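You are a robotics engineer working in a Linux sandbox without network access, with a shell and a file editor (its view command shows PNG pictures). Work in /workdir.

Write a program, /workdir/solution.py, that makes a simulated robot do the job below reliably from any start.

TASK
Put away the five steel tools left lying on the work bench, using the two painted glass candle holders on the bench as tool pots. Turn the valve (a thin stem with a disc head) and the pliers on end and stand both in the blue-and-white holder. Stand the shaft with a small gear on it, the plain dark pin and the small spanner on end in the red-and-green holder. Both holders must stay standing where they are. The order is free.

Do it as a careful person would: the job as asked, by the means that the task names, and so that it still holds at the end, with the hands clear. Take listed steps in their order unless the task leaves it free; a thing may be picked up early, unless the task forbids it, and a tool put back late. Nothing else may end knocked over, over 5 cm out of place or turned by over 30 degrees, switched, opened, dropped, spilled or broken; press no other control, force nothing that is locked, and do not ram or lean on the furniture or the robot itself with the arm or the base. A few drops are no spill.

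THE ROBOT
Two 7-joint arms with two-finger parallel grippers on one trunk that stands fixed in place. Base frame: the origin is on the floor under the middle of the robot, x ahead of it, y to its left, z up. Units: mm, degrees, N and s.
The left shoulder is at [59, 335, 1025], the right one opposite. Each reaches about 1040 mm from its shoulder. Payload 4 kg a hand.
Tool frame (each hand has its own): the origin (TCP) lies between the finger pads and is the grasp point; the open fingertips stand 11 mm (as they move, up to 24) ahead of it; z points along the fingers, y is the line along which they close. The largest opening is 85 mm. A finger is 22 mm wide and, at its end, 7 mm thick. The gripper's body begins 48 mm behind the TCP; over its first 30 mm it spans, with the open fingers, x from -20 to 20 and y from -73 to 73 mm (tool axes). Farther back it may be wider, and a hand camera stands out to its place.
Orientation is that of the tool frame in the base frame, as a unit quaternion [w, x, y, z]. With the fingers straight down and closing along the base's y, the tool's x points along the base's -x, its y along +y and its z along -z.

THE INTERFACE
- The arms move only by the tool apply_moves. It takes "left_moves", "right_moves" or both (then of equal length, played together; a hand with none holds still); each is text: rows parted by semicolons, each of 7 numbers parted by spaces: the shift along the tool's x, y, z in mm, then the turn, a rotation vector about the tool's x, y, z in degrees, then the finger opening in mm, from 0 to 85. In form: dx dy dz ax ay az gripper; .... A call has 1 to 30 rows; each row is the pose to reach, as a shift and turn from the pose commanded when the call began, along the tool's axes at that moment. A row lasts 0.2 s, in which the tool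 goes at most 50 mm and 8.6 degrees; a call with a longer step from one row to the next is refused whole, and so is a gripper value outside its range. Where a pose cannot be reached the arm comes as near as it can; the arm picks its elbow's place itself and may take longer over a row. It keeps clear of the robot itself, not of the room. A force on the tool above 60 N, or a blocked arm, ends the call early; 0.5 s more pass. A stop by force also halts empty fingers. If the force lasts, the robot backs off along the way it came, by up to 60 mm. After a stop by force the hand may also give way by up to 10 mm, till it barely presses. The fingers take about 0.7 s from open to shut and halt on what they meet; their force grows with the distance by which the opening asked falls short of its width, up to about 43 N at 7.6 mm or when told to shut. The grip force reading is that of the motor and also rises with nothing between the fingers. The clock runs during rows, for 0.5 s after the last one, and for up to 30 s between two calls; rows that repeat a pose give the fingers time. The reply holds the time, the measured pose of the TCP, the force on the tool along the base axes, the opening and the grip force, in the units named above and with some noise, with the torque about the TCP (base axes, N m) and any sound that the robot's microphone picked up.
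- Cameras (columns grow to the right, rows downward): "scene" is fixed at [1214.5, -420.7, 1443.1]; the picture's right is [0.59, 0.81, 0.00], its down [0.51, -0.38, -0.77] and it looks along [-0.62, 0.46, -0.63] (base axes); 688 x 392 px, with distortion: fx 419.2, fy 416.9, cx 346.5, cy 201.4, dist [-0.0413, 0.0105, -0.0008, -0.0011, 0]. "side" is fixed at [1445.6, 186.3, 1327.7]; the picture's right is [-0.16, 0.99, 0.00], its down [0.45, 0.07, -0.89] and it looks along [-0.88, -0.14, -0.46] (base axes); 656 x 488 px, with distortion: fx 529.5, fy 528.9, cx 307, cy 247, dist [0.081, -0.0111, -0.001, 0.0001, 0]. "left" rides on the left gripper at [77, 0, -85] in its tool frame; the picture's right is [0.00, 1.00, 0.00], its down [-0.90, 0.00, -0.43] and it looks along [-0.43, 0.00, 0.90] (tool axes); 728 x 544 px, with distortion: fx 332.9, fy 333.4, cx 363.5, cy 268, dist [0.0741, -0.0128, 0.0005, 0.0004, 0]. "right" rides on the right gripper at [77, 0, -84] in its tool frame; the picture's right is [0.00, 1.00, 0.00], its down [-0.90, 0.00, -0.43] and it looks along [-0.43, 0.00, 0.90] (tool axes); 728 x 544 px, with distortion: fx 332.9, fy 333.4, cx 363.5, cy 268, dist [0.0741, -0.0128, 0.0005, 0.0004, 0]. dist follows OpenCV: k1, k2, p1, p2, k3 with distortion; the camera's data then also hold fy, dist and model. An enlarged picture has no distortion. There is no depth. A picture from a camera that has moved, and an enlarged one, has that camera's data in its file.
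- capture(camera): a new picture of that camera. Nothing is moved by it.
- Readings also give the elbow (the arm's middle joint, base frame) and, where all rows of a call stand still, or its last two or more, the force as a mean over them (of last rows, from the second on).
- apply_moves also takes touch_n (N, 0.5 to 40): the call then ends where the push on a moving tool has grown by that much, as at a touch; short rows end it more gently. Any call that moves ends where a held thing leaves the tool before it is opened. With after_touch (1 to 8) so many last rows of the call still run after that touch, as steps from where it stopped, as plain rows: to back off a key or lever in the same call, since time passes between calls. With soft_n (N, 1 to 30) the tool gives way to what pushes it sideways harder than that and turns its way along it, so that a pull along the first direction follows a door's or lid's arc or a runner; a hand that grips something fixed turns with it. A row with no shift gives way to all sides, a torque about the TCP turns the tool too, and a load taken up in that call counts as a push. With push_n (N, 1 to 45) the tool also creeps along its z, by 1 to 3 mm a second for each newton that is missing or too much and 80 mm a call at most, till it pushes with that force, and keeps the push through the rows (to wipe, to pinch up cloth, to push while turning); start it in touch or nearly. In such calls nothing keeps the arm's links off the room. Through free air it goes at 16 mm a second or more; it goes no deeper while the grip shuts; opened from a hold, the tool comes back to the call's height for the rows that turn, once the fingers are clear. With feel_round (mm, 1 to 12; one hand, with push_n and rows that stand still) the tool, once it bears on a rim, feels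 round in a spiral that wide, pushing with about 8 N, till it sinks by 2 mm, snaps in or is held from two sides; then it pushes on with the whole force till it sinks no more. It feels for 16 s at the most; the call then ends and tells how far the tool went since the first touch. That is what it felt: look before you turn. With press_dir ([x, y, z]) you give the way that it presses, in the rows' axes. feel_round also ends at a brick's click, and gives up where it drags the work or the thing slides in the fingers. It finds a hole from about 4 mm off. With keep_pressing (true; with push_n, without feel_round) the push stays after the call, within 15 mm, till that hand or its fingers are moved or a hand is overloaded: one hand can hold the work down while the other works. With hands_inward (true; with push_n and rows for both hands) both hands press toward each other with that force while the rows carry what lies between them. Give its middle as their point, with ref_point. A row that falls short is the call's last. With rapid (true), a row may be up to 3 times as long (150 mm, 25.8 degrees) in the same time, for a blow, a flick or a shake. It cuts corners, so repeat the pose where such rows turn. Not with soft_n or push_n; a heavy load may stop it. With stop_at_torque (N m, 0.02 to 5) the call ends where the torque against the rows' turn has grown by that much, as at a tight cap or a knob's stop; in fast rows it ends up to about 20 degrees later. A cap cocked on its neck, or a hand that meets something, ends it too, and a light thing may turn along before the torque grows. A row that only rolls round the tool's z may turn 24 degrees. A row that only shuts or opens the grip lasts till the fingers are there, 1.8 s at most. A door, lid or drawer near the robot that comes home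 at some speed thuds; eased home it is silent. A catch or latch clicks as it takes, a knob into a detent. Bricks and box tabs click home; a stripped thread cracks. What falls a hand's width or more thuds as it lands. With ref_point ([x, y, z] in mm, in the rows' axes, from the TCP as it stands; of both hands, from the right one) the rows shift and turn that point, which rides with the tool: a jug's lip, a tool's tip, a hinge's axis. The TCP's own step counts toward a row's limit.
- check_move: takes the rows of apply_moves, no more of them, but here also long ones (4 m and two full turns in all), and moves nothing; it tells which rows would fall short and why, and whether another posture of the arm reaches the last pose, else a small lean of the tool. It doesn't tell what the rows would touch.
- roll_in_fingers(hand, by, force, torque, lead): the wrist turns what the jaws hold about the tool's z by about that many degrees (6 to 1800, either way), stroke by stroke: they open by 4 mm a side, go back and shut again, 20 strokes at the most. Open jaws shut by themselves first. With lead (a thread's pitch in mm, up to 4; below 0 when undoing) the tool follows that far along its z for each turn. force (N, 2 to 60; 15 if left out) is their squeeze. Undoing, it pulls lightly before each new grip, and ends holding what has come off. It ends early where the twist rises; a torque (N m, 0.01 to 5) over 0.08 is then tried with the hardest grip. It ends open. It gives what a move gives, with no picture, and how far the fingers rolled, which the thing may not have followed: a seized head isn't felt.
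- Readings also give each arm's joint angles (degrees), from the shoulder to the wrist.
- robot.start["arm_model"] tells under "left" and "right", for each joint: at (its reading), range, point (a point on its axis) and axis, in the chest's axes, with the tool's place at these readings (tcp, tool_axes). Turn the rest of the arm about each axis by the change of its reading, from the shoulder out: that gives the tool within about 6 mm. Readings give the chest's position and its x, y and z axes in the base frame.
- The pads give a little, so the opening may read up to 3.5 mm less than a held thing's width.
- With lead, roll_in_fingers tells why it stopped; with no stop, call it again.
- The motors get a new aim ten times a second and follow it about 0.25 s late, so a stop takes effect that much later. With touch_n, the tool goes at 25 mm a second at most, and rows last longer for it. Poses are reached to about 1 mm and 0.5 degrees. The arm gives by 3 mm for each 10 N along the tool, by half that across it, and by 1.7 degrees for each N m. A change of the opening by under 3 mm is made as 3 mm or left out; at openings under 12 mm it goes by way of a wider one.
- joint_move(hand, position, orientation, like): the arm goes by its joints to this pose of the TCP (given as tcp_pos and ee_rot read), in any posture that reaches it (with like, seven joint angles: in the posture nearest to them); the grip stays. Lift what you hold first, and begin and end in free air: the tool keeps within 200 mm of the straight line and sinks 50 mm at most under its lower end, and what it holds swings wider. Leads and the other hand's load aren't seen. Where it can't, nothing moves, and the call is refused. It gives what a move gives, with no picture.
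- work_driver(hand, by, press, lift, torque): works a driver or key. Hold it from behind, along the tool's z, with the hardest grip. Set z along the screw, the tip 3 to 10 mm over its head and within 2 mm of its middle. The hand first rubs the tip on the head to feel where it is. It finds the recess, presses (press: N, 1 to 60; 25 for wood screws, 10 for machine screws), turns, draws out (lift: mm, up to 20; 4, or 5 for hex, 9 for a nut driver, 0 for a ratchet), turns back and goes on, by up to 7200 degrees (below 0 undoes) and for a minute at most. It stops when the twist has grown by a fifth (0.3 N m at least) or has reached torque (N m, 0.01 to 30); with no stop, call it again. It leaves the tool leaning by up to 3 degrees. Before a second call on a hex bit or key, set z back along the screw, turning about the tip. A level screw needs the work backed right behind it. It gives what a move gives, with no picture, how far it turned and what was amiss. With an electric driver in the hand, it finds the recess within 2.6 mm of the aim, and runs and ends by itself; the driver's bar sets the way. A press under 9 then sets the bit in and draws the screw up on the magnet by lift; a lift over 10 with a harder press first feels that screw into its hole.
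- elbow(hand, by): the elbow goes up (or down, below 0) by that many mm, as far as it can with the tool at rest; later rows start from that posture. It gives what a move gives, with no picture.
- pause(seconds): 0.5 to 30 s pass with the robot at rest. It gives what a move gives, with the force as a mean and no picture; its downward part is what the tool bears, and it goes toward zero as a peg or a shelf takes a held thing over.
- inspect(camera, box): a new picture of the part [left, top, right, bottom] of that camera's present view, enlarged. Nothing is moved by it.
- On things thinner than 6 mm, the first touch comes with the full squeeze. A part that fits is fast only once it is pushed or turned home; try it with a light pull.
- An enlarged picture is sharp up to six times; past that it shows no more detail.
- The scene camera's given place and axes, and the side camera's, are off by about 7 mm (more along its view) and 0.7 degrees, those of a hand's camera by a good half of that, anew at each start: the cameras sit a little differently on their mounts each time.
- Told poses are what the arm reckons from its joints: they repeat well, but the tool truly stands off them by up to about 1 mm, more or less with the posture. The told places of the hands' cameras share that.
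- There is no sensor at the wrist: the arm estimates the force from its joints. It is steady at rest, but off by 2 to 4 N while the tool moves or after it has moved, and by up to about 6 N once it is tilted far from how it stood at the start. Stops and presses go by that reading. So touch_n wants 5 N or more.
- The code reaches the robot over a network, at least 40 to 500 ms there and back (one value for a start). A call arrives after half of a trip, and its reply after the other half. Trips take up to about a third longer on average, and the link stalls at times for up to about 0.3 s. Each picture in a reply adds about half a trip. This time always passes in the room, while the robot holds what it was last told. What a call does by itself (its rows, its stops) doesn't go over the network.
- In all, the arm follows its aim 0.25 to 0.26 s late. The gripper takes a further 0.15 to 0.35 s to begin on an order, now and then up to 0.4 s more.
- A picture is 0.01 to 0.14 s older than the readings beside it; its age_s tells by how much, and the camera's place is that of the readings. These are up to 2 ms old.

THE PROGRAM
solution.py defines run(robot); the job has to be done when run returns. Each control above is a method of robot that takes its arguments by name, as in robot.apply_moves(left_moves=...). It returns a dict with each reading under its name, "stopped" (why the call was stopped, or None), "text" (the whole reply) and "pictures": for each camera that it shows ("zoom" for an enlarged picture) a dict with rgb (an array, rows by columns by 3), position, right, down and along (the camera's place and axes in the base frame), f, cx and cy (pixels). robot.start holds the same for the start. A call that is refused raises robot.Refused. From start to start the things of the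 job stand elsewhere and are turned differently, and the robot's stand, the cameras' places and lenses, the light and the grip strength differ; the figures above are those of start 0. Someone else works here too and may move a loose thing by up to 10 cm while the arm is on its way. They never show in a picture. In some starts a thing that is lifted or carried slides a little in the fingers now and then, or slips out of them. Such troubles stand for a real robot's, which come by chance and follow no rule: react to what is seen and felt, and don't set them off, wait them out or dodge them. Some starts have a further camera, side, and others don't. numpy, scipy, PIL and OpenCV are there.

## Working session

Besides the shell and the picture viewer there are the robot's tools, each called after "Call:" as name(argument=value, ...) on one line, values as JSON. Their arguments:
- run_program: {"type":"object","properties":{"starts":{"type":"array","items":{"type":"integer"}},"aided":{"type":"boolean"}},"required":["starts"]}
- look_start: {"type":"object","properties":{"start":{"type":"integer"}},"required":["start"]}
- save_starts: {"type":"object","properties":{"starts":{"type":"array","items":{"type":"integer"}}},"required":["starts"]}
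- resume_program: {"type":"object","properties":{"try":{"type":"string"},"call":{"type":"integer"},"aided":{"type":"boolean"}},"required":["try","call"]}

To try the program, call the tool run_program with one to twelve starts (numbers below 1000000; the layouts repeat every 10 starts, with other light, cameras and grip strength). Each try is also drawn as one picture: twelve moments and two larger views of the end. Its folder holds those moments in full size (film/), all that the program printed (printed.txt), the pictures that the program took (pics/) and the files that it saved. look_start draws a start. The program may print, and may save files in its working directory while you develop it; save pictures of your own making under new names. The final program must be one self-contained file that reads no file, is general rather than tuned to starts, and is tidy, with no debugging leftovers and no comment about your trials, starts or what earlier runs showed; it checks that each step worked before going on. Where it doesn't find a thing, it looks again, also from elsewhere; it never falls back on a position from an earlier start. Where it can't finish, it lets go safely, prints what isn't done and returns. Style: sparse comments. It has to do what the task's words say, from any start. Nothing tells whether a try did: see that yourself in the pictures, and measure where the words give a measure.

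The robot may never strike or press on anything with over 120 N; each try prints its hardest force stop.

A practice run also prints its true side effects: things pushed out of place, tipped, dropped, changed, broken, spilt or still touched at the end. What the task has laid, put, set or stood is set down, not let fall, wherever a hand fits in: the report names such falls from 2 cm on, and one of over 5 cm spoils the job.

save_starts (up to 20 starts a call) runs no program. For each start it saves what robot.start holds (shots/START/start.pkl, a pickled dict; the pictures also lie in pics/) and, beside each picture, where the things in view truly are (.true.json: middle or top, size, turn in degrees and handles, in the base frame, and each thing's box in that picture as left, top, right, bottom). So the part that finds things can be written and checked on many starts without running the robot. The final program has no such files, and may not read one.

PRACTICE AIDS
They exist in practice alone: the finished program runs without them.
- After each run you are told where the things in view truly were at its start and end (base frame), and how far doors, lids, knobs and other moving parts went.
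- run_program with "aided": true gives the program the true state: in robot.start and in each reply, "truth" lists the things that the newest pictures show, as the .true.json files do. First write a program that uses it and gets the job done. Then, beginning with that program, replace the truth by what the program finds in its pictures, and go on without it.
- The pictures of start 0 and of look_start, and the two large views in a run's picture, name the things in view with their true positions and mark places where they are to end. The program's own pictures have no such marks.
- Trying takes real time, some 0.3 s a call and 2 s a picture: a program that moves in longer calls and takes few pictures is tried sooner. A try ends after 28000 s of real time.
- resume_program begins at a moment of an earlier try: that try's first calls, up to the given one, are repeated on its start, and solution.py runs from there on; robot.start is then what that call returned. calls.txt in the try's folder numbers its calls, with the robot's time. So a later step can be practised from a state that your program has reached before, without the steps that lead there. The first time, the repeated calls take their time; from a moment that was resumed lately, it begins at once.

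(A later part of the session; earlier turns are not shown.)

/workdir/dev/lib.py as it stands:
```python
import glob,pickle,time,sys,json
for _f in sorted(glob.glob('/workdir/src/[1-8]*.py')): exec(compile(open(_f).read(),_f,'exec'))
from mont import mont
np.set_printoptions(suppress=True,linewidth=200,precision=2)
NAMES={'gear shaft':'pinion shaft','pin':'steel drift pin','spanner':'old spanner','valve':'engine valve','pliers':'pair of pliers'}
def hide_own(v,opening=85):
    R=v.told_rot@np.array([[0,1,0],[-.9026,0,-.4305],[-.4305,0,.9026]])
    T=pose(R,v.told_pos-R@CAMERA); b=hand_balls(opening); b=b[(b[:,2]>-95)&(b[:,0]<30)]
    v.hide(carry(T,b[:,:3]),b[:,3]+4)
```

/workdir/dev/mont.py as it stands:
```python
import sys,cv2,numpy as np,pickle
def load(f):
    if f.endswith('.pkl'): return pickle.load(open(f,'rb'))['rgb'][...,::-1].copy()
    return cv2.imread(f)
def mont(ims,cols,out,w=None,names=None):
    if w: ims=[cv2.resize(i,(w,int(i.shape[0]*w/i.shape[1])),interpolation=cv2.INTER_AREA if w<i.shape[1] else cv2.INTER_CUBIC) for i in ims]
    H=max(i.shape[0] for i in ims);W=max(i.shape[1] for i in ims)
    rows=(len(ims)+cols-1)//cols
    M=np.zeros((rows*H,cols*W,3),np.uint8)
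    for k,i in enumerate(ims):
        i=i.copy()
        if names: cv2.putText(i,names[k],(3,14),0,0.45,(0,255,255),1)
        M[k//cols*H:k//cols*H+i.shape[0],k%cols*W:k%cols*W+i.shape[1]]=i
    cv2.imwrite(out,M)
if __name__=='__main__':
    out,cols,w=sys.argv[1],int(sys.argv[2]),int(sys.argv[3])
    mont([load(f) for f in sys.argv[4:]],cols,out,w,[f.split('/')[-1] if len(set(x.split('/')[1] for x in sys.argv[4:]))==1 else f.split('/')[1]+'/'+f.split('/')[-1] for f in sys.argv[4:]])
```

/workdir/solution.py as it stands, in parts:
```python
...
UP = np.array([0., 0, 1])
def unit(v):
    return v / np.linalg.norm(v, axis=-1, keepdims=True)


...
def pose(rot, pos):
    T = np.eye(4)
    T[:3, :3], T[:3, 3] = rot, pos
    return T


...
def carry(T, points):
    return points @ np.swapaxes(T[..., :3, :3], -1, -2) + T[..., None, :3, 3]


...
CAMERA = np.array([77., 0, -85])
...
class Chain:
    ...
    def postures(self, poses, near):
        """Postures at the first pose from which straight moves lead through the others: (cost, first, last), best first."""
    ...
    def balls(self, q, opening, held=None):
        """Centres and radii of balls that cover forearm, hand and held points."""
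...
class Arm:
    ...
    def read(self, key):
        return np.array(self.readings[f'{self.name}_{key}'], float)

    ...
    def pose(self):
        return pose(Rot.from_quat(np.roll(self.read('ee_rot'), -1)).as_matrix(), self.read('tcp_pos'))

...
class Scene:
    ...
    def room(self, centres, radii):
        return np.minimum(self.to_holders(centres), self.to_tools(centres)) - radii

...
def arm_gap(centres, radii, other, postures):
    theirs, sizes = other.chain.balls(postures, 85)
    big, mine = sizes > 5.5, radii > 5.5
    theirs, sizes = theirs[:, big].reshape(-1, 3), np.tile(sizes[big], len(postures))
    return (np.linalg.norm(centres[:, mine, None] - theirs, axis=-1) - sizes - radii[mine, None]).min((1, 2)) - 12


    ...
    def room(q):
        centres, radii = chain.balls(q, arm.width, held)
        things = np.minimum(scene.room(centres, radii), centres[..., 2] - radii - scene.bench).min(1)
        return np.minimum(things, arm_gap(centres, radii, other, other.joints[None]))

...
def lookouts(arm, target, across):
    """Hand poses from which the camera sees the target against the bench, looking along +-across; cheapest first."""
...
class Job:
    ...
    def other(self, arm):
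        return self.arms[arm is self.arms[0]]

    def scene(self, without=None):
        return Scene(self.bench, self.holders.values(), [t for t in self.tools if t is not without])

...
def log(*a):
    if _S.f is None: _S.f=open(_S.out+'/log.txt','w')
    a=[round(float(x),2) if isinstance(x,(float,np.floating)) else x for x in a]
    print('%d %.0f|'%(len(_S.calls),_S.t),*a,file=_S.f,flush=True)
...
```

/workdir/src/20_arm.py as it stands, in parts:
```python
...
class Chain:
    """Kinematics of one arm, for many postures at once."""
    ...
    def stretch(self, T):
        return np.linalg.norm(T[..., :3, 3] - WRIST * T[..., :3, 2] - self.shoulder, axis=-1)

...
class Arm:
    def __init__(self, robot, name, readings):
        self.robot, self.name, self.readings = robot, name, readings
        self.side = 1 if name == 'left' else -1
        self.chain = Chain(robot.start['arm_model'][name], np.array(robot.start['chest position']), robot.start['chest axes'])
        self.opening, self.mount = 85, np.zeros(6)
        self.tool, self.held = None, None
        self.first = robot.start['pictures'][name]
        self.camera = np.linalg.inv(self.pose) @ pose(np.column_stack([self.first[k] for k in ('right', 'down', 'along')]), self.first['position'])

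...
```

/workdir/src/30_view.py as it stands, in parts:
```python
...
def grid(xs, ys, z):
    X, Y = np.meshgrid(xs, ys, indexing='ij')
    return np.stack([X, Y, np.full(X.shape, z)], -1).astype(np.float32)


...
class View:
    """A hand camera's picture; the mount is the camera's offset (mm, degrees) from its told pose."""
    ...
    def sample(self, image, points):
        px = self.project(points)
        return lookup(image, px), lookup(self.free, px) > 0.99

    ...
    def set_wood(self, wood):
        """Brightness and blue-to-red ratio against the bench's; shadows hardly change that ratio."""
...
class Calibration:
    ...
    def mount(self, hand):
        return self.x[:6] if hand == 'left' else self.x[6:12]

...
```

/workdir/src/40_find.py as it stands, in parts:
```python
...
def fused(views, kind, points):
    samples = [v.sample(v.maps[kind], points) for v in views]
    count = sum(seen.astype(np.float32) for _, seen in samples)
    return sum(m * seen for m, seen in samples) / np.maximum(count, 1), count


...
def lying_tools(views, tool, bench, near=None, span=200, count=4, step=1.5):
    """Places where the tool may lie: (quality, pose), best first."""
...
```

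View /workdir/runs/007_start0/film.png

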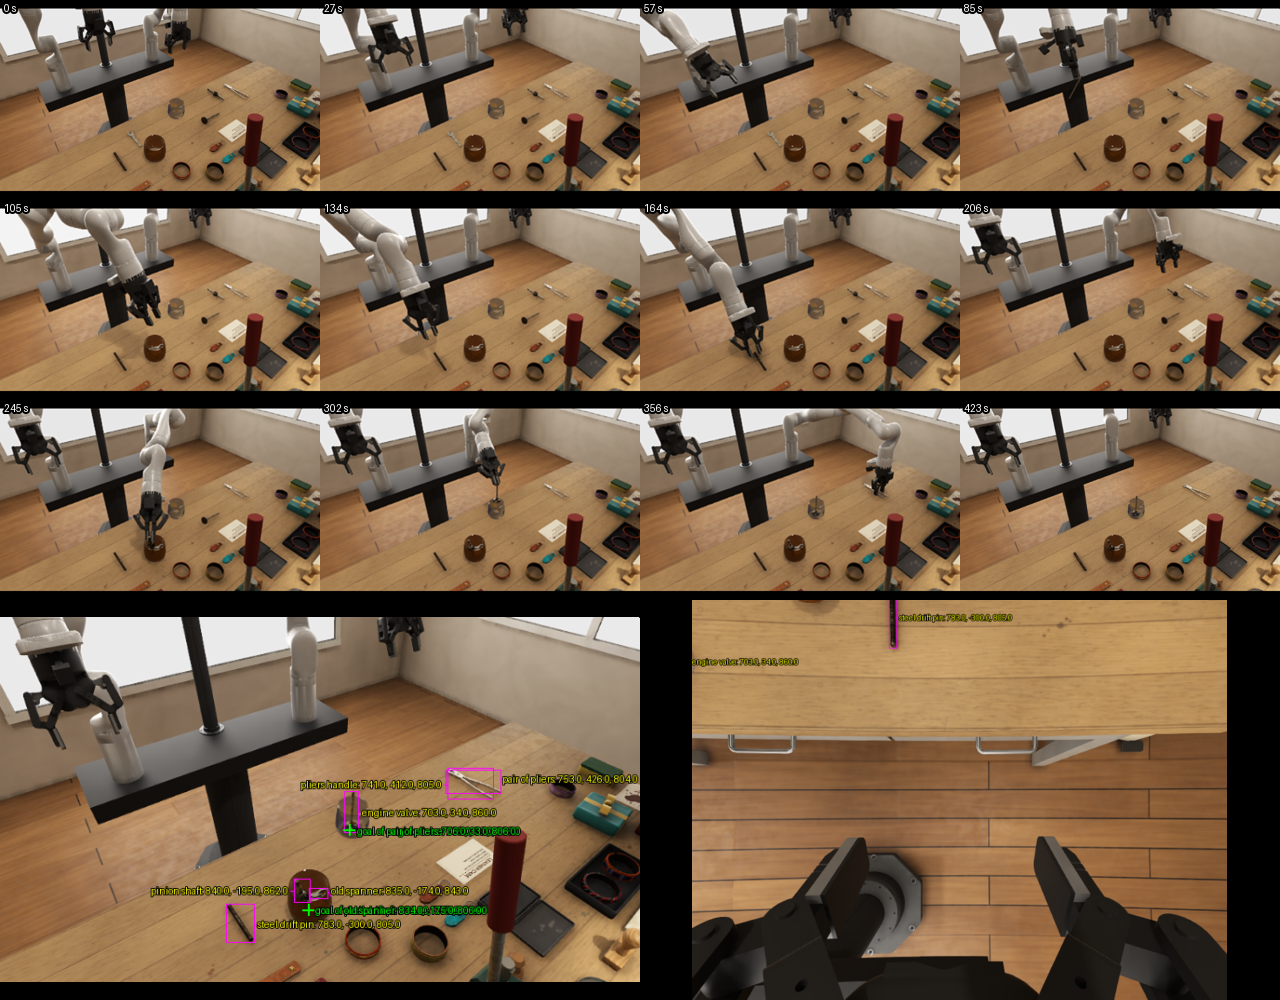

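```bash
cd /workdir && cat > dev/lg.sh <<'E'
#!/bin/bash
cut -c1-400 $1/log.txt | sed 's/stopped in row.*tool got/T/' | cut -c1-190 | grep -v '| travel' | tail -n +${2:-9}
E
chmod +x dev/lg.sh; dev/lg.sh runs/007_start3 | grep -v spot; echo; dev/lg.sh runs/007_start7 | grep -v spot; ls -la --time-style=full-iso runs/007*/log.txt runs/007*/solution.py; ls runs/007_start0/*.jpg
```

```text
18 41| PLAN spanner right (1, -33, 23.6, 45, 1, 0, 0) 0.8 1.4
24 78| touch 800.03 T [-1.9 -1.   0.3]
28 82| grip 23.5 23.6 37.5 [-0.2  2.  -1.7] [ 0.3 -0.6 -0.2]
34 93| holder 0.36 [-2.3  1.1  0. ] err[-3.5 -1.6]
34 93| held [ 2.1 -0.3 -2.1 -0.7] 0.61 0.3
34 93| in hand err[0.2 0.3 1.2] tilt 15/75 err[ 0.7 -0.2 -1. ] tilt 15/77
34 93| place 0.7 lean 15.0 dir 20.0 [9.4 3.4 6.5]
38 106| floor -1.3 T [ 1.5 -0.2  0.1] 23.5
39 106| down err[0.8 1.1 0.6] tilt 17/75
46 115| stood [('spanner', 'err[18.8  3.1  9.6] tilt 42/75')] err[-3.5 -1.6]
46 115| PLAN pin right (1, -37, 9, 45, 1, 0, 0) 0.8 3.0
53 138| touch 799.79 T [-2.  -2.2  0.3]
57 142| grip 9.6 9 38.1 [-1.2  1.1 -0.4] [ 0.2 -0.1  0.5]
63 155| holder 0.49 [4.6 1.8 0. ] err[1.1 0.2]
63 155| held [ 0.6  0.7 -3.8 -0.5] 0.78 0.31
63 155| in hand err[-1.   2.2  4.1] tilt 8/79 err[ 0.7 -0.3  3. ] tilt 8/83
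63 155| place 2.6 lean 11.0 dir -60.0 [  7.5 -13.    6.8]
67 168| floor 2.1 T [0.  1.2 0.9] 9.6
68 168| down err[ 0.  -0.5  0.2] tilt 12/79
75 176| stood [('spanner', 'err[18.8  3.1  9.6] tilt 42/75'), ('pin', 'err[0.  0.5 0.2] tilt 13/79')] err[1.1 0.2]
75 176| PLAN gear shaft right (1, -36, 7.2, 45, 1, 7, 0) 2.8 6.5
84 215| touch 799.7 T [-0.4  0.   0.4]
88 219| grip 9.3 7.2 37.7 [-0.1  1.  -1.8] [ 0.2 -0.3 -0.4]
94 231| holder 0.5 [-4.4 -3.4  0. ] err[-3.4 -3.3]
94 231| held [ 4.   5.2 -0.6  1.1] 0.65 0.28
94 231| in hand err[-0.3 -0.5  1.2] tilt 10/80 err[ 0.2  4.7 -3.4] tilt 10/80
94 231| place 3.8 lean 10.0 dir 110.0 [-3.1  8.5  6.6]
98 245| floor -3.6 T [0.9 1.5 2.1] 9.3
99 245| down err[-1.8  6.4 -0. ] tilt 11/80
106 254| stood [('spanner', 'err[10.8  1.1  6.6] tilt 36/75'), ('pin', 'err[0.  0.5 0.2] tilt 13/79'), ('gear shaft', 'err[ 0.2 10.4 11. ] tilt 41/80')] err[-3.4 -3.3]
106 254| PLAN valve left (-1, 34, 5.6, 35, 1, 0, 0) 0.7 1.3
115 283| touch 800.83 T [1.  0.8 1.3]
119 288| grip 6.1 5.6 36.7 [ 0.4  0.4 -1.1] [ 0.6 -0.   1. ]
126 301| holder 0.51 [ 2.9 -0.   0. ] err[ 1.5 -1.5]
126 301| held [-1.9 -3.1 -3.3  0.7] 0.38 0.45
126 301| in hand err[-0.3 -0.4 -0.6] tilt 180/90 err[ 4.7 -1.5 -2.4] tilt 180/87
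126 301| place 0.8 lean 0.0 dir 0.0 [-7.5  2.7  6. ]
130 314| floor -1.6 T [-1.  -2.3  0.3] 6.1
131 314| down err[ 4.  -1.7 -1.3] tilt 177/90
138 323| stood [('valve', 'err[ 7.  -2.7 -0.3] tilt 180/90')] err[ 1.5 -1.5]
138 323| PLAN pliers left (-1, 26, 32.5, 0, 1, 0, 0) 1.2 3.2
149 364| touch 800.74 T [ 0.3 -0.3 -0.1]
153 368| grip 33.6 32.5 37.8 [ 0.1  0.4 -1.2] [ 0.1 -0.3  1.3]
160 382| holder 0.23 [-0.9 -0.8  0. ] err[ 0.6 -2.3]
160 382| held [-0.2 -0.2  0.1 -0. ] 0.12 0.35
160 382| in hand err[-13.   -0.   -3.2] tilt 169/81 err[-12.9  -0.1  -3.4] tilt 169/81
160 382| place 2.5 lean 9.0 dir -20.0 [15.  -5.5  6.6]
164 397| floor -9.6 None [ 0.1 -1.4  1.2] 33.1
165 397| down err[-11.   -1.1   6.4] tilt 169/81
169 402| holder 0.17 [ 0.6 -0.1  0. ] err[ 2.1 -1.5]
169 402| held [ 2.1 -0.2  3.7 -0.7] 0.15 0.34
169 402| in hand err[-12.6   0.8  -2.3] tilt 169/81 err[-13.9   0.6   0. ] tilt 169/77
169 402| place 6.2 lean 12.0 dir -20.0 [11.3 -4.1  6.8]
173 417| floor -7.9 None [-1.2 -1.1  2.6] 33.1
174 417| down err[-11.   -1.1   4.9] tilt 172/78
178 422| holder 0.24 [-1.1 -1.3  0. ] err[ 0.5 -2.8]
178 422| held [ 0.9  2.6 12.2 -0.2] 0.17 0.32
178 422| in hand err[-12.5   0.7  -1.9] tilt 172/78 err[-19.7   3.1   1.2] tilt 172/66
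178 422| place 8.0 lean 9.0 dir -50.0 [ 10.3 -12.3   6.6]
185 444| floor -8.6 None [-1.2  0.9  0.5] 33.1
186 444| down err[-10.3   3.9   6.4] tilt 170/81
190 449| holder 0.25 [-0.9 -1.   0. ] err[ 0.7 -2.5]
190 449| held [11.8 -0.4 -0.8  0.6] 0.03 0.37
190 449| in hand err[-10.    6.   -2.5] tilt 170/81 err[-7.9  4.4  9.1] tilt 170/82
190 449| place 8.3 lean 9.0 dir -80.0 [  2.8 -15.8   6.6]
197 470| floor -8.6 None [0.6 0.1 2.1] 33.1
198 470| down err[-5.4  8.8  6.4] tilt 170/81
200 476| TROUBLE the pliers did not go into its holder
201 478| lost 33.1 [ 605.    33.8 1034.1] err[-45.3  29.8 128.3] tilt 170/81
202 480| SOUND heard: thud, thud, thud
232 559| TROUBLE the pliers was not found
266 655| TROUBLE the pliers was not found
300 749| TROUBLE the pliers was not found
334 844| TROUBLE the pliers was not found
338 859| END real 1870 cpu 116

24 86| touch 800.32 T [1.5 0.8 1.3]
28 89| grip 24.1 23.6 30.4 [ 0.7  1.4 -1.1] [-0.4 -0.3 -0. ]
34 101| holder 0.43 [-1.5 -0.1  0. ] err[-1.8 -0.4]
34 101| held [ 13.4   0.9 -11.2  -2. ] 0.53 0.37
34 101| in hand err[0.8 1.3 1.5] tilt 14/75 err[  4.8  -0.  -12.7] tilt 14/86
34 101| place 1.1 lean 12.0 dir 10.0 [14.8  2.6  6.4]
38 114| floor -9.4 None [0.9 1.  0.8] 24.1
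39 114| down err[ 4.  -2.1 -3.6] tilt 22/78
43 118| holder 0.34 [ 0.2 -0.4  0. ] err[-1.7 -0.8]
43 118| held [-11.7   0.5   8.    0.4] 0.62 0.33
43 118| in hand err[  1.7  -0.8 -12.4] tilt 23/78 err[-1.5 -0.9  1. ] tilt 23/70
43 118| place 3.3 lean 19.0 dir 10.0 [4.9 0.9 6.7]
47 131| floor -8.4 None [0.5 2.4 3.7] 24.1
48 131| down err[10.   0.8  6. ] tilt 34/71
52 135| holder 0.4 [ 0.1 -0.1  0. ] err[-1.6 -0.9]
52 135| held [-0.9 -0.2  0.7  0.8] 0.58 0.34
52 135| in hand err[ 5.4 -0.9 -2.5] tilt 34/71 err[ 5.  -0.1 -1.4] tilt 34/70
52 135| place 5.8 lean 12.0 dir -60.0 [  7.5 -13.    6.4]
59 155| floor -9.1 None [-0.2  1.5  4.2] 24.1
60 155| down err[  6.  -11.8   6.4] tilt 35/78
64 159| holder 0.41 [0.9 1.7 0. ] err[-1.6  1.8]
64 159| held [-0.  -1.5 -0.1  0. ] 0.58 0.32
64 159| in hand err[ 4.9 -9.5 -3.7] tilt 35/78 err[ 4.3 -8.2 -3.4] tilt 35/78
64 159| place 6.0 lean 15.0 dir -60.0 [ 5.  -8.7  6.5]
68 172| floor -8.3 None [-0.1  0.9  2.4] 24.1
69 172| down err[ 4.7 -9.8  4.9] tilt 38/75
71 176| TROUBLE the spanner did not go into its holder
72 178| lost 24.1 [ 714.  -314.  1004.3] err[-39.7 -12.7 108.3] tilt 38/75
73 180| SOUND heard: thud
75 180| PLAN spanner right (-1, 37, 9, 35, 1, 0, 0) 0.0 1.0
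83 207| touch 800.45 T [-0.2  1.2  1. ]
87 211| grip 9.3 9 31.1 [-0.7  0.6  0. ] [ 0.3 -0.1  0.9]
92 219| holder 0.4 [-0.8 -3.1  0. ] err[-2.5 -1.3]
92 219| held [ 0.1 -0.7  0.1 -0.6] 0.8 0.33
92 219| in hand err[-0.5  0.1  1.3] tilt 164/74 err[ 0.3 -0.2  1.2] tilt 164/74
92 219| place 0.7 lean 16.0 dir 20.0 [9.4 3.4 6.6]
96 231| floor 0.3 T [-0.5  1.  -1. ] 9.3
97 231| down err[ 3.6  1.8 -1.3] tilt 157/74
104 238| stood [('spanner', 'err[18.6  4.8  9.7] tilt 137/74')] err[-2.5 -1.3]
104 238| PLAN pin right (1, -37, 9, 35, 1, 0, 0) 0.0 1.9
109 250| TROUBLE the pin is not where it was
109 250| PLAN pin right (-1, 37, 9, 35, 1, 0, 0) 0.0 2.1
111 252| TROUBLE the pin is not where it was
111 252| PLAN pin right (1, -37, 9, 35, 1, 0, 0) 0.0 2.0
116 265| touch 800.28 T [-0.8 -0.4  1.1]
120 268| grip 8.7 9 31.0 [-0.5  0.7  0.7] [ 0.3  0.5 -0.1]
122 270| REFUSED joint_move it found no way there; nothing moved
122 270| TROUBLE a move was refused (it found no way there; nothing moved)
123 272| lost 8.7 [ 639.  -413.   886.4] err[-1.  -0.4 59.1] tilt 90/0
125 275| SOUND heard: thud
127 275| PLAN pin right (1, -37, 9, 35, 1, 0, 0) 0.0 2.0
129 279| TROUBLE the pin is not where it was
129 279| PLAN pin right (-1, 37, 9, 35, 1, 0, 0) 0.0 2.1
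134 292| touch 800.42 T [-1.7  0.6  2.3]
136 293| TROUBLE the pin is not where it was
138 297| PLAN gear shaft right (1, -36, 7.2, 35, 1, 0, 0) 0.0 2.7
145 319| touch 800.42 T [0.2 0.3 1.9]
149 323| grip 9.3 7.2 30.8 [-0.7  0.4  0.3] [ 0.7 -0.5  0.1]
157 338| holder 0.45 [2.7 0.7 0. ] err[ 0.2 -0.6]
157 338| held [ 1.9  0.1 -5.3 -0.4] 0.41 0.28
157 338| in hand err[-0.   0.   2.1] tilt 9/80 err[ 0.7 -3.  -0.2] tilt 9/86
157 338| place 4.1 lean 10.0 dir -70.0 [ 3.1 -8.5  6.7]
161 352| floor -2.1 T [ 0.8 -1.   0.6] 9.3
162 352| down err[ 0.7 -3.3  1.4] tilt 15/80
169 360| stood [('spanner', 'err[23.6 -6.2  7.7] tilt 142/74'), ('gear shaft', 'err[  4.7 -12.3  12.4] tilt 42/80')] err[ 0.2 -0.6]
171 360| PLAN valve left (-1, 34, 5.6, 35, 1, 0, 0) 0.0 0.8
180 386| TROUBLE the valve is not where it was
180 386| PLAN valve left (-1, 34, 5.6, 35, 1, 0, 0) 0.0 0.8
185 401| TROUBLE the valve is not where it was
185 401| PLAN valve left (-1, 34, 5.6, 35, 1, 0, 0) 0.0 0.8
190 415| TROUBLE the valve is not where it was
190 415| PLAN valve left (-1, 34, 5.6, 35, 1, 0, 0) 0.0 0.8
192 417| TROUBLE the valve is not where it was
192 417| PLAN valve left (-1, 34, 5.6, 35, 1, 0, 0) 0.0 0.8
197 432| TROUBLE the valve is not where it was
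197 432| PLAN pliers left (-1, 26, 32.5, 7, 1, 0, 0) 0.7 1.1
203 450| touch 800.42 T [0.6 0.3 1. ]
207 454| grip 33.6 32.5 30.9 [ 0.4  0.3 -0.1] [0.7 0.4 0.3]
210 461| STOP joint_move stopped (left hand): the held thing left the tool; the commanded pose is now the measured one
210 461| SOUND heard: thud
210 461| TROUBLE the pliers slipped
211 463| lost 0.0 [685.4 206.8 942.9] err[  26.1 -149.6  126.7] tilt 89/14
214 466| PLAN pliers left (-1, 26, 32.5, 15, 1, 0, 0) 0.0 0.9
220 483| touch 800.49 T [-1.9  0.9  1.5]
224 487| grip 32.8 32.5 30.6 [-0.2  1.4  0.5] [0.1 0.1 0.3]
230 497| holder 0.6 [ 0.7 -0.4  0. ] err[ 0.7 -0.2]
230 497| held [-14.9  14.1   0.3  -0.4] 0.06 0.38
230 497| in hand err[-17.6  10.   -1.7] tilt 156/78 err[-33.7  15.4 -13.4] tilt 156/78
230 497| place 0.6 lean 12.0 dir -20.0 [11.3 -4.1  6.8]
234 510| floor -10.0 None [-0.6  0.3 -0.9] 32.8
235 510| down err[-14.8  10.1   8.1] tilt 156/78
239 514| holder 0.59 [-0.2 -0.1  0. ] err[ 0.5 -0.4]
239 514| held [-17.3  16.3   0.2  -0.4] 0.08 0.37
239 514| in hand err[-17.3  10.6  -2.1] tilt 157/78 err[-36.   17.  -15.5] tilt 157/77
239 514| place 4.0 lean 9.0 dir -20.0 [15.  -5.5  6.6]
243 527| floor -10.3 None [-2.5  0.5 -1. ] 32.8
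244 527| down err[-16.   10.    6.7] tilt 154/81
248 531| holder 0.6 [0.1 0.2 0. ] err[ 0.6 -0.2]
248 531| held [-18.2  13.4   3.9  -0.5] 0.1 0.37
248 531| in hand err[-17.1  10.4  -2.7] tilt 154/81 err[-34.   16.1 -18.2] tilt 154/77
248 531| place 5.2 lean 9.0 dir -70.0 [  5.5 -15.    6.6]
250 535| REFUSED joint_move it found no way there; nothing moved
250 535| TROUBLE a move was refused (it found no way there; nothing moved)
251 538| lost 32.8 [ 578.  -149.6 1136.6] err[-138.9  -12.6  115.8] tilt 154/74
252 539| SOUND heard: thud, thud
254 539| PLAN pliers left (-1, 26, 32.5, 15, 1, 0, 0) 0.0 0.9
261 561| touch 799.75 T [-2.2  1.1  2.3]
265 565| grip 32.8 32.5 30.9 [0.9 1.  0.5] [ 0.  -0.3  0.5]
271 574| holder 0.61 [0.1 0.3 0. ] err[0.7 0.1]
271 574| held [-16.3  13.2  -0.8  -0.3] 0.06 0.38
271 574| in hand err[-21.    4.5  -3. ] tilt 154/78 err[-36.1   9.6 -16.4] tilt 154/79
271 574| place 0.6 lean 12.0 dir -20.0 [11.3 -4.1  6.8]
275 588| floor -9.7 None [-1.3  0.7  0.3] 32.8
276 588| down err[-18.8   3.4   7.1] tilt 154/78
280 592| holder 0.61 [-0.3 -0.4  0. ] err[ 0.4 -0.3]
280 592| held [-17.1  15.3   0.5  -0.4] 0.1 0.37
280 592| in hand err[-20.6   4.5  -2. ] tilt 154/78 err[-38.3  10.6 -15.6] tilt 154/78
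280 592| place 4.0 lean 9.0 dir -20.0 [15.  -5.5  6.6]
284 604| floor -10.8 None [-2.4 -0.4 -2.2] 32.8
285 604| down err[-18.1   3.    7.7] tilt 152/81
289 609| holder 0.6 [ 0.1 -0.   0. ] err[ 0.5 -0.3]
289 609| held [-18.4  12.    4.1  -0.9] 0.08 0.37
289 609| in hand err[-20.5   4.7  -2.9] tilt 152/81 err[-36.4   9.5 -18.9] tilt 152/77
289 609| place 5.1 lean 12.0 dir -70.0 [  4.1 -11.3   6.8]
296 627| floor -9.8 None [-1.6 -0.6 -2. ] 32.8
297 627| down err[-9.9 15.2  8.1] tilt 156/78
301 631| holder 0.59 [-0.1  0.   0. ] err[ 0.4 -0.3]
301 631| held [-17.   13.9  13.9   0.4] 0.1 0.32
301 631| in hand err[-10.1  17.   -1.6] tilt 156/78 err[-17.5  38.8 -13.3] tilt 156/64
301 631| place 6.0 lean 9.0 dir -70.0 [  5.5 -15.    6.6]
305 644| floor -9.5 None [-1.1 -1.2 -2.3] 32.8
306 644| down err[-10.   16.2   6.7] tilt 153/81
308 648| TROUBLE the pliers did not go into its holder
309 650| lost 32.8 [ 688.6 -135.5 1016.4] err[-46.4  43.5 109.2] tilt 153/81
310 652| SOUND heard: thud
312 652| PLAN pliers right (-1, 26, 32.5, -7, 1, -7, 0) 4.4 1.3
324 691| touch 800.42 T [-2.6  0.7  0.8]
328 695| grip 0.0 32.5 25.1 [-3. -1.  8.] [0.6 0.8 6.6]
328 695| TROUBLE the fingers missed the pliers
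331 700| PLAN pliers right (-1, 26, 32.5, -7, 1, -7, 0) 4.3 1.3
336 715| touch 800.62 T [-3.4  0.1  1. ]
340 718| STOP apply_moves stopped in row 2 (right hand): the held thing left the tool; the commanded pose is now the measured one
340 718| grip 6.7 32.5 31.0 [-0.3  1.1  0.7] [-0.1 -0.3  0.9]
340 718| TROUBLE the fingers missed the pliers
347 735| END real 1608 cpu 64
-rw-r--r-- 1 agent agent 10145 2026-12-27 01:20:49.792310068 +0000 runs/007_start0/log.txt
-rw-r--r-- 1 agent agent 58296 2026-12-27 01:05:41.923224881 +0000 runs/007_start0/solution.py
-rw-r--r-- 1 agent agent  3639 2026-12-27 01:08:46.624279566 +0000 runs/007_start10/log.txt
-rw-r--r-- 1 agent agent 58296 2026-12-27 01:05:43.512800958 +0000 runs/007_start10/solution.py
-rw-r--r-- 1 agent agent 11583 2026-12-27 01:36:49.728350556 +0000 runs/007_start3/log.txt
-rw-r--r-- 1 agent agent 58296 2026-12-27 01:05:39.005400404 +0000 runs/007_start3/solution.py
-rw-r--r-- 1 agent agent 16804 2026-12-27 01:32:29.999477426 +0000 runs/007_start7/log.txt
-rw-r--r-- 1 agent agent 58296 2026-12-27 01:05:41.042251150 +0000 runs/007_start7/solution.py
runs/007_start0/d034.jpg
runs/007_start0/d046.jpg
runs/007_start0/d103.jpg
runs/007_start0/d115.jpg
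runs/007_start0/d133.jpg
runs/007_start0/d145.jpg
```

```bash
cd /workdir && ls runs/007_start3/*.jpg runs/007_start7/*.jpg | tr '\n' ' '; dev/lg.sh runs/007_start7 | grep "spot valve"; python3 dev/mont.py v/a.png 1 1200 runs/007_start3/d160.jpg runs/007_start7/d230.jpg runs/007_start3/d106.jpg
```

```text
runs/007_start3/d034.jpg runs/007_start3/d046.jpg runs/007_start3/d063.jpg runs/007_start3/d075.jpg runs/007_start3/d094.jpg runs/007_start3/d106.jpg runs/007_start3/d126.jpg runs/007_start3/d138.jpg runs/007_start3/d160.jpg runs/007_start3/d169.jpg runs/007_start3/d178.jpg runs/007_start3/d190.jpg runs/007_start7/d034.jpg runs/007_start7/d043.jpg runs/007_start7/d052.jpg runs/007_start7/d064.jpg runs/007_start7/d092.jpg runs/007_start7/d104.jpg runs/007_start7/d157.jpg runs/007_start7/d169.jpg runs/007_start7/d230.jpg runs/007_start7/d239.jpg runs/007_start7/d248.jpg runs/007_start7/d271.jpg runs/007_start7/d280.jpg runs/007_start7/d289.jpg runs/007_start7/d301.jpg 171 360| spot valve 0.58 [494.  399.1 810.2] -90.2 err[-228.   345.1    0.2] tilt 82/8
180 386| spot valve 0.5 [493.1 370.7 810.2] 90.4 err[-228.9  316.7    0.2] tilt 82/8
185 401| spot valve 0.52 [492.4 404.5 810.2] -89.4 err[-229.6  350.5    0.2] tilt 82/8
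190 415| spot valve 0.5 [492.7 373.9 810.2] -89.9 err[-229.3  319.9    0.2] tilt 82/8
192 417| spot valve 0.49 [492.3 360.8 810.2] 89.9 err[-229.7  306.8    0.2] tilt 82/8
197 432| spot valve 0.52 [492.1 400.9 810.2] -89.6 err[-229.9  346.9    0.2] tilt 82/8
```

View /workdir/v/a.png

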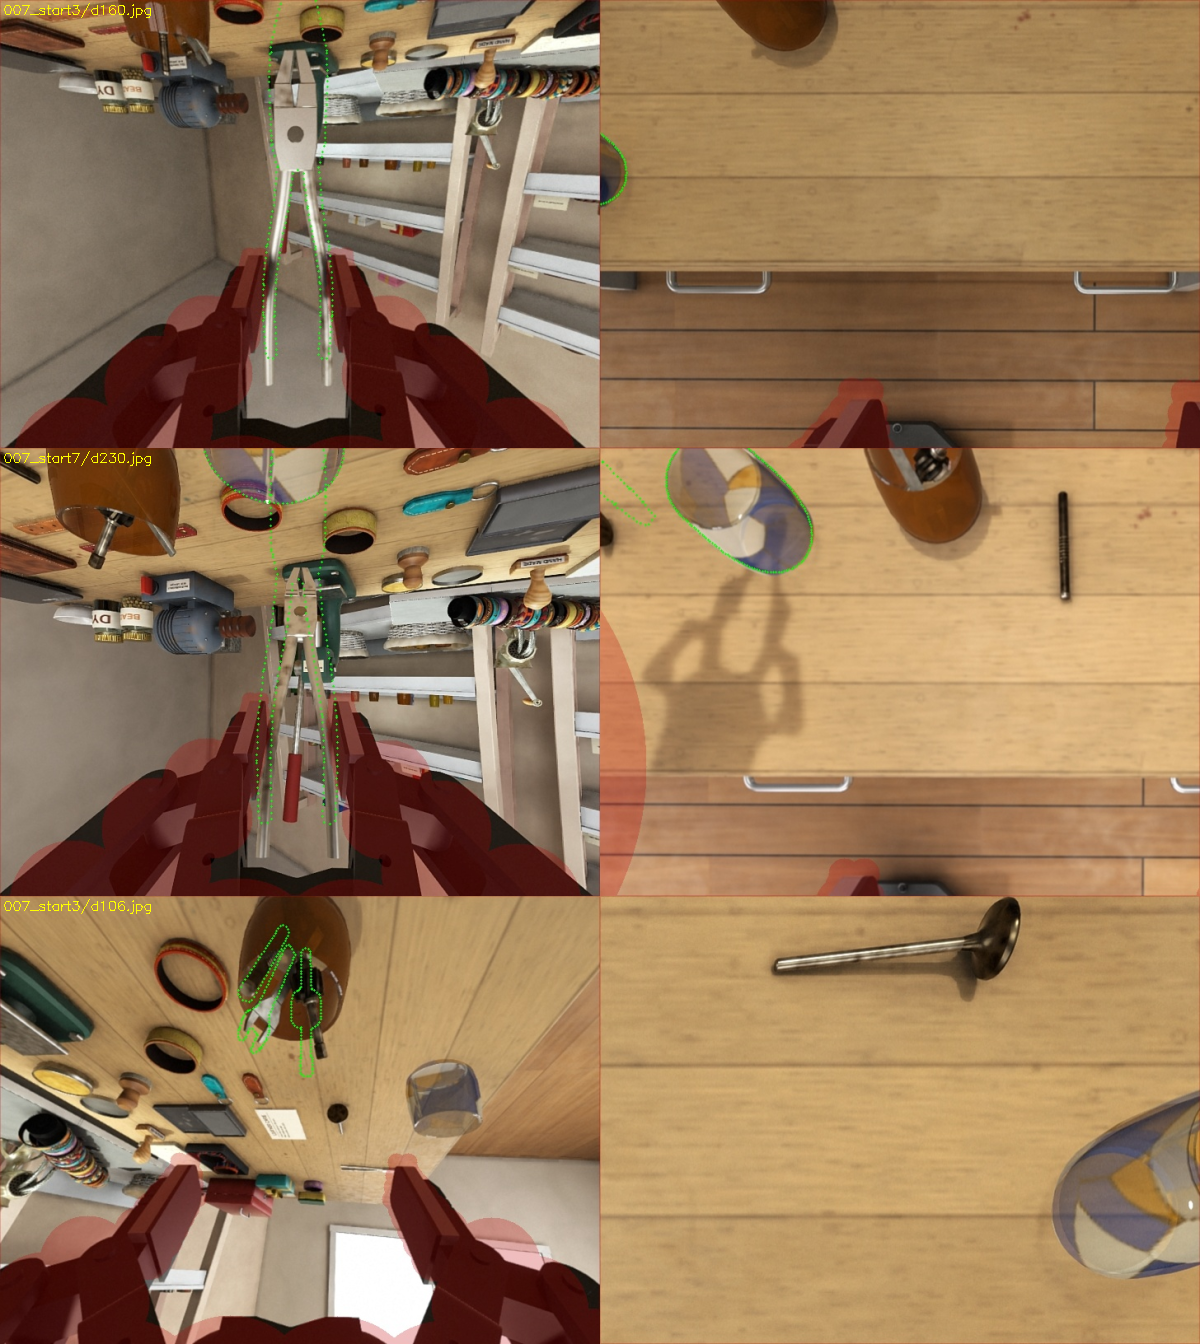

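```bash
cd /workdir && cat > dev/replay.py <<'E'
"""replay(run_dir, upto): runs that try's own solution.py on its recorded replies; gives its globals and the Job."""
import pickle,sys,os,gc
class Stop(BaseException): pass
class Fake:
    class Refused(Exception): pass
    def __init__(s,d,upto):
        s.start,s.calls=pickle.load(open(d+'/calls.pkl','rb')); s.i=0; s.upto=upto
    def __getattr__(s,name):
        def call(**k):
            if s.i>=min(s.upto,len(s.calls)): raise Stop
            n,kk,r=s.calls[s.i]; s.i+=1
            if n!=name: print('DIVERGED at',s.i,n,name); raise Stop
            if isinstance(r,str): raise s.Refused(r)
            return r
        return call
def replay(d,upto,src=None):
    G={}; exec(compile(open(src or d+'/solution.py').read(),'solution.py','exec'),G)
    os.makedirs('/tmp/rp',exist_ok=True); G['_S'].out='/tmp/rp'
    frames={}
    try: G['_run'](G['_Rec'](Fake(d,upto)))
    except Stop:
        tb=sys.exc_info()[2]
        while tb: frames[tb.tb_frame.f_code.co_name]=dict(tb.tb_frame.f_locals); tb=tb.tb_next
    return G,frames
E
cat > dev/t8.py <<'E'
import sys; sys.path.insert(0,'dev')
from replay import *
G,F=replay('runs/007_start3',32); globals().update(G)
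job=F['run']['job']; L=F['stand']; p=L['p']; arm=L['arm']; ob=job.other(arm); target=L['holder'].centre+110*UP
busy=np.vstack([arm.joints, p.postures[0][1], p.postures[0][2]])
O=lookouts(ob,target,unit(p.pose[:3,1]*[1,1,0])); print(len(O))
for cost,T in O[:20]:
    ps=ob.chain.postures([T],ob.joints)
    if ps:
        c,r=ob.chain.balls(ps[0][1][None],85)
        print(round(cost,1),carry(T,CAMERA[None])[0],T[:3,2],round(ps[0][0],1),arm_gap(c,r,arm,busy),job.scene().room(c,r).min())
E
time python3 dev/t8.py; grep -h REFUSED -B3 runs/007*/log.txt | cut -c1-160
```

```text
31
4.3 [ 715.3  125.5 1143.7] [ 0.2 -0.9 -0.4] 1.3 [179.] 41.0
4.3 [ 643.1   95.6 1143.7] [ 0.3 -0.5 -0.8] 2.0 [107.9] 41.0
4.3 [ 643.1   95.6 1143.7] [ 0.5 -0.8 -0.4] 1.5 [160.9] 41.0
4.8 [ 699.   186.4 1192.9] [ 0.2 -0.9 -0.4] 1.2 [243.6] 41.0
4.8 [ 581.    48.  1143.7] [ 0.4 -0.4 -0.8] 2.4 [84.2] 41.0
4.8 [ 581.    48.  1143.7] [ 0.7 -0.7 -0.4] 1.2 [147.3] 41.0
4.9 [ 611.5  150.2 1192.9] [ 0.3 -0.5 -0.8] 1.9 [178.5] 41.0
4.9 [ 611.5  150.2 1192.9] [ 0.5 -0.8 -0.4] 1.4 [227.3] 41.0
5.4 [ 536.5   92.6 1192.9] [ 0.4 -0.4 -0.8] 2.5 [136.5] 41.0
5.4 [ 729.6   72.2 1200.8] [ 0.2 -0.8 -0.5] 1.1 [147.] 41.0
5.5 [ 670.7   47.8 1200.8] [ 0.4 -0.7 -0.5] 0.9 [131.4] 41.0
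5.7 [ 533.5  -14.  1143.7] [ 0.5 -0.3 -0.8] 2.1 [52.5] 41.0
5.9 [ 620.1    9.  1200.8] [ 0.6 -0.6 -0.5] 2.1 [116.] 41.0
5.9 [ 716.3  121.9 1262.1] [ 0.2 -0.8 -0.5] 1.1 [215.1] 41.0
6.0 [ 644.9   92.4 1262.1] [ 0.4 -0.7 -0.5] 0.8 [197.8] 41.0
6.2 [ 478.9   17.5 1192.9] [ 0.5 -0.3 -0.8] 2.1 [94.7] 41.0
6.4 [ 583.7   45.4 1262.1] [ 0.6 -0.6 -0.5] 0.9 [164.6] 41.0
6.6 [ 581.2  -41.6 1200.8] [ 0.7 -0.4 -0.5] 1.5 [96.7] 41.0
6.9 [ 503.5  -86.2 1143.7] [ 0.6 -0.1 -0.8] 1.7 [20.9] 41.0
6.9 [ 503.5  -86.2 1143.7] [ 0.9 -0.2 -0.4] 1.6 [105.3] 41.0
118 266| spot pin 0.9 [ 682.5 -412.4  804.7] 0.7 err[-0.5 -0.4 -0.3] tilt 90/0
120 268| grip 8.7 9 31.0 [-0.5  0.7  0.7] [ 0.3  0.5 -0.1]
121 270| travel right 4 [  7.  52. -35.  56.  70.  94.  70.] [ 707. -310. 1008.]
122 270| REFUSED joint_move it found no way there; nothing moved
--
248 531| in hand err[-17.1  10.4  -2.7] tilt 154/81 err[-34.   16.1 -18.2] tilt 154/77
248 531| place 5.2 lean 9.0 dir -70.0 [  5.5 -15.    6.6]
248 531| travel left 3 [  3.  52. -35.  76. 118. -26. 105.] [ 689. -136. 1017.]
250 535| REFUSED joint_move it found no way there; nothing moved
real	0m18.735s
user	0m18.711s
sys	0m0.785s
```

```bash
cd /workdir && cat > dev/t9.py <<'E'
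import sys; sys.path.insert(0,'dev')
from lib import *
st,calls=pickle.load(open('runs/007_start7/calls.pkl','rb'))
C={h:Chain(st['arm_model'][h],np.array(st['chest position']),st['chest axes']) for h in ('left','right')}
print(np.degrees(C['left'].low),np.degrees(C['left'].high))
last=st; 
for i,(n,k,r) in enumerate(calls):
    if n=='joint_move' and i>17:
        h=k['hand']; T=pose(Rot.from_quat(np.roll(k['orientation'],-1)).as_matrix(),k['position'])
        if isinstance(r,str) or 110<i<135 or 240<i<256: print(i+1,h,np.round(last[h+'_joint angles']),np.round(k['like']),np.round(last[h+'_tcp_pos']),np.round(k['position']),C[h].stretch(T).round(), r if isinstance(r,str) else (np.round(r[h+'_joint angles']),round(r['time_s']-last['time_s'],1)))
    if not isinstance(r,str) and 'left_tcp_pos' in r: last=r
E
python3 dev/t9.py; grep -n "99\.\|120" src/50_plan.py
```

```text
[-175. -126. -175.    2. -175. -117. -175.] [175. 126. 175. 145. 175. 117. 175.]
112 right [ -53.   37.  -60.  112. -106.  -26.  127.] [ -53.   36.  -59.  112. -107.  -26.  127.] [ 608. -414.  932.] [ 608. -413.  932.] 409.0 (array([ -53.,   37.,  -60.,  112., -106.,  -26.,  127.]), 1.9)
122 right [-43.  40. -47. 109. -99. -21. 120.] [-58.  39. -47. 102. -50.  27. 114.] [ 639. -413.  887.] [ 656. -387. 1005.] 463.0 it found no way there; nothing moved
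128 right [ -49.   39.  -56.  107. -111.  -27.  132.] [ -51.   40.  -59.  107. -109.  -28.  132.] [ 639. -413.  930.] [ 636. -414.  932.] 435.0 (array([ -51.,   40.,  -60.,  107., -110.,  -28.,  133.]), 3.5)
130 right [ -51.   40.  -60.  107. -110.  -28.  133.] [ -51.   40.  -59.  107. -109.  -28.  133.] [ 635. -415.  932.] [ 635. -415.  932.] 435.0 (array([ -51.,   40.,  -59.,  107., -110.,  -28.,  133.]), 1.9)
249 left [ 26.  46. -33.  88. 120.  42.  64.] [ 27.  24. -28.  91.  74.  22. 108.] [ 695. -129. 1016.] [ 578. -150. 1137.] 521.0 (array([ 27.,  24., -29.,  91.,  74.,  22., 108.]), 4.2)
250 left [ 27.  24. -29.  91.  74.  22. 108.] [ 38.  22.   2.  91. 118. -18.  68.] [ 578. -150. 1137.] [ 576. -152. 1137.] 523.0 it found no way there; nothing moved
255 left [ 27.  24. -29.  91.  74.  22. 109.] [ 28.  27. -31.  89.  58.  35.  69.] [ 578. -150. 1137.] [ 558. -119. 1071.] 528.0 (array([ 28.,  27., -30.,  89.,  57.,  34.,  70.]), 4.9)
256 left [ 28.  27. -30.  89.  57.  34.  70.] [ 24.  32. -34.  84.  40.  45.  36.] [ 558. -119. 1071.] [ 538.  -88. 1005.] 548.0 (array([ 24.,  32., -34.,  84.,  40.,  45.,  36.]), 2.5)
54:        return np.min([h.distance(points) for h in self.holders] + [np.full(points.shape[:-1], 99.)], 0)
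57:        return np.minimum(self.tree.query(points, distance_upper_bound=120)[0], 120)
217:    for k, rise in enumerate([0, 30, 60, 100, 150, 200] + [120] * 40):
```

```bash
cd /workdir && cat > dev/t10.py <<'E'
import sys; sys.path.insert(0,'dev')
from replay import *
from mont import mont
G,F=replay('runs/007_start7',18); globals().update(G)
job=F['run']['job']
import pickle
st,calls=pickle.load(open('runs/007_start7/calls.pkl','rb'))
views=[]
for n,k,r in calls[:18]:
    if n=='capture':
        h=k['camera']; v=View(r['pictures'][h],h,job.calibration.mount(h)); v.free=[x for x in job.calibration.views if np.allclose(x.told_pos,v.told_pos)][0].free; v.set_wood(job.wood[h]); views.append(v)
for t in job.tools:
    print(t.name,[(round(float(q),2),T[:2,3].round()) for q,T in lying_tools(views,t,job.bench)])
pts=grid(np.arange(400,1040,2.),np.arange(-720,720,2.),job.bench)
S=[v.sample(v.rgb.astype(np.float32),pts) for v in views]
cnt=sum(s.astype(np.float32) for _,s in S)
rgb=sum(c*s[...,None] for c,s in S)/np.maximum(cnt,1)[...,None]
gr=np.log((rgb[...,1]+6)/(rgb[...,0]+6))
ims=[rgb[...,::-1],np.dstack([fused(views,'steel',pts+[0,0,10])[0]*255]*3),np.dstack([fused(views,'wood',pts)[0]*255]*3),np.dstack([np.clip(128+(gr-np.median(gr))*800,0,255)]*3)]
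mont([np.ascontiguousarray(i[::-1,::-1]).astype(np.uint8) for i in ims],2,'v/a.png')
E
python3 dev/t10.py; head -20 runs/007_start7/log.txt | tail -10
```

```text
spanner [(0.7, array([ 621., -301.])), (0.41, array([ 673., -401.])), (0.33, array([634., 313.])), (0.2, array([490., 464.]))]
pin [(0.76, array([ 683., -400.])), (0.38, array([ 623., -303.])), (0.38, array([620., 326.])), (0.27, array([492., 477.]))]
gear shaft [(0.43, array([613., 201.])), (0.3, array([608., 320.])), (0.28, array([ 588., -300.])), (0.17, array([484., 440.]))]
valve [(0.45, array([655., 329.])), (0.27, array([ 677., -399.])), (0.21, array([493., 496.])), (0.21, array([ 633., -298.]))]
pliers [(0.81, array([652., 320.])), (0.18, array([557., 319.])), (0.15, array([1018., -252.])), (0.14, array([1018., -211.]))]
18 52| bench 800.76 [  1.    0.8  -3.    0.3  -0.3  -0.3   2.   -1.7   4.3   0.1  -0.2  -0.1 800.8]
18 52| red 0.57 [ 749.6 -298.3  800.8] err[-0.4 -0.3]
18 52| blue 0.66 [ 721.  -151.9  800.8] err[-0.   0.1]
18 52| spot pliers 0.81 [652.  320.5 804.8] 0.4 err[ 0.  -3.5  0.8] tilt 89/0
18 52| spot pin 0.76 [ 682.8 -399.9  805.5] -0.2 err[-0.2  0.1  0.5] tilt 90/0
18 52| spot spanner 0.7 [ 621.1 -300.7  802.8] 0.0 err[ 0.1 -0.7  0.8] tilt 90/0
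18 52| spot gear shaft 0.43 [613.2 200.8 812.3] 0.3 err[-0.8  0.8  0.3] tilt 90/0
18 52| PLAN spanner right (1, -33, 23.6, 45, 1, 0, 0) 0.8 1.4
18 52| travel right 2 [-21.  21. -34. 136. -40. -25.  38.] [ 540. -301.  925.]
21 74| spot spanner 0.9 [ 620.3 -300.3  802.8] 0.0 err[-0.7 -0.3  0.8] tilt 90/0
```

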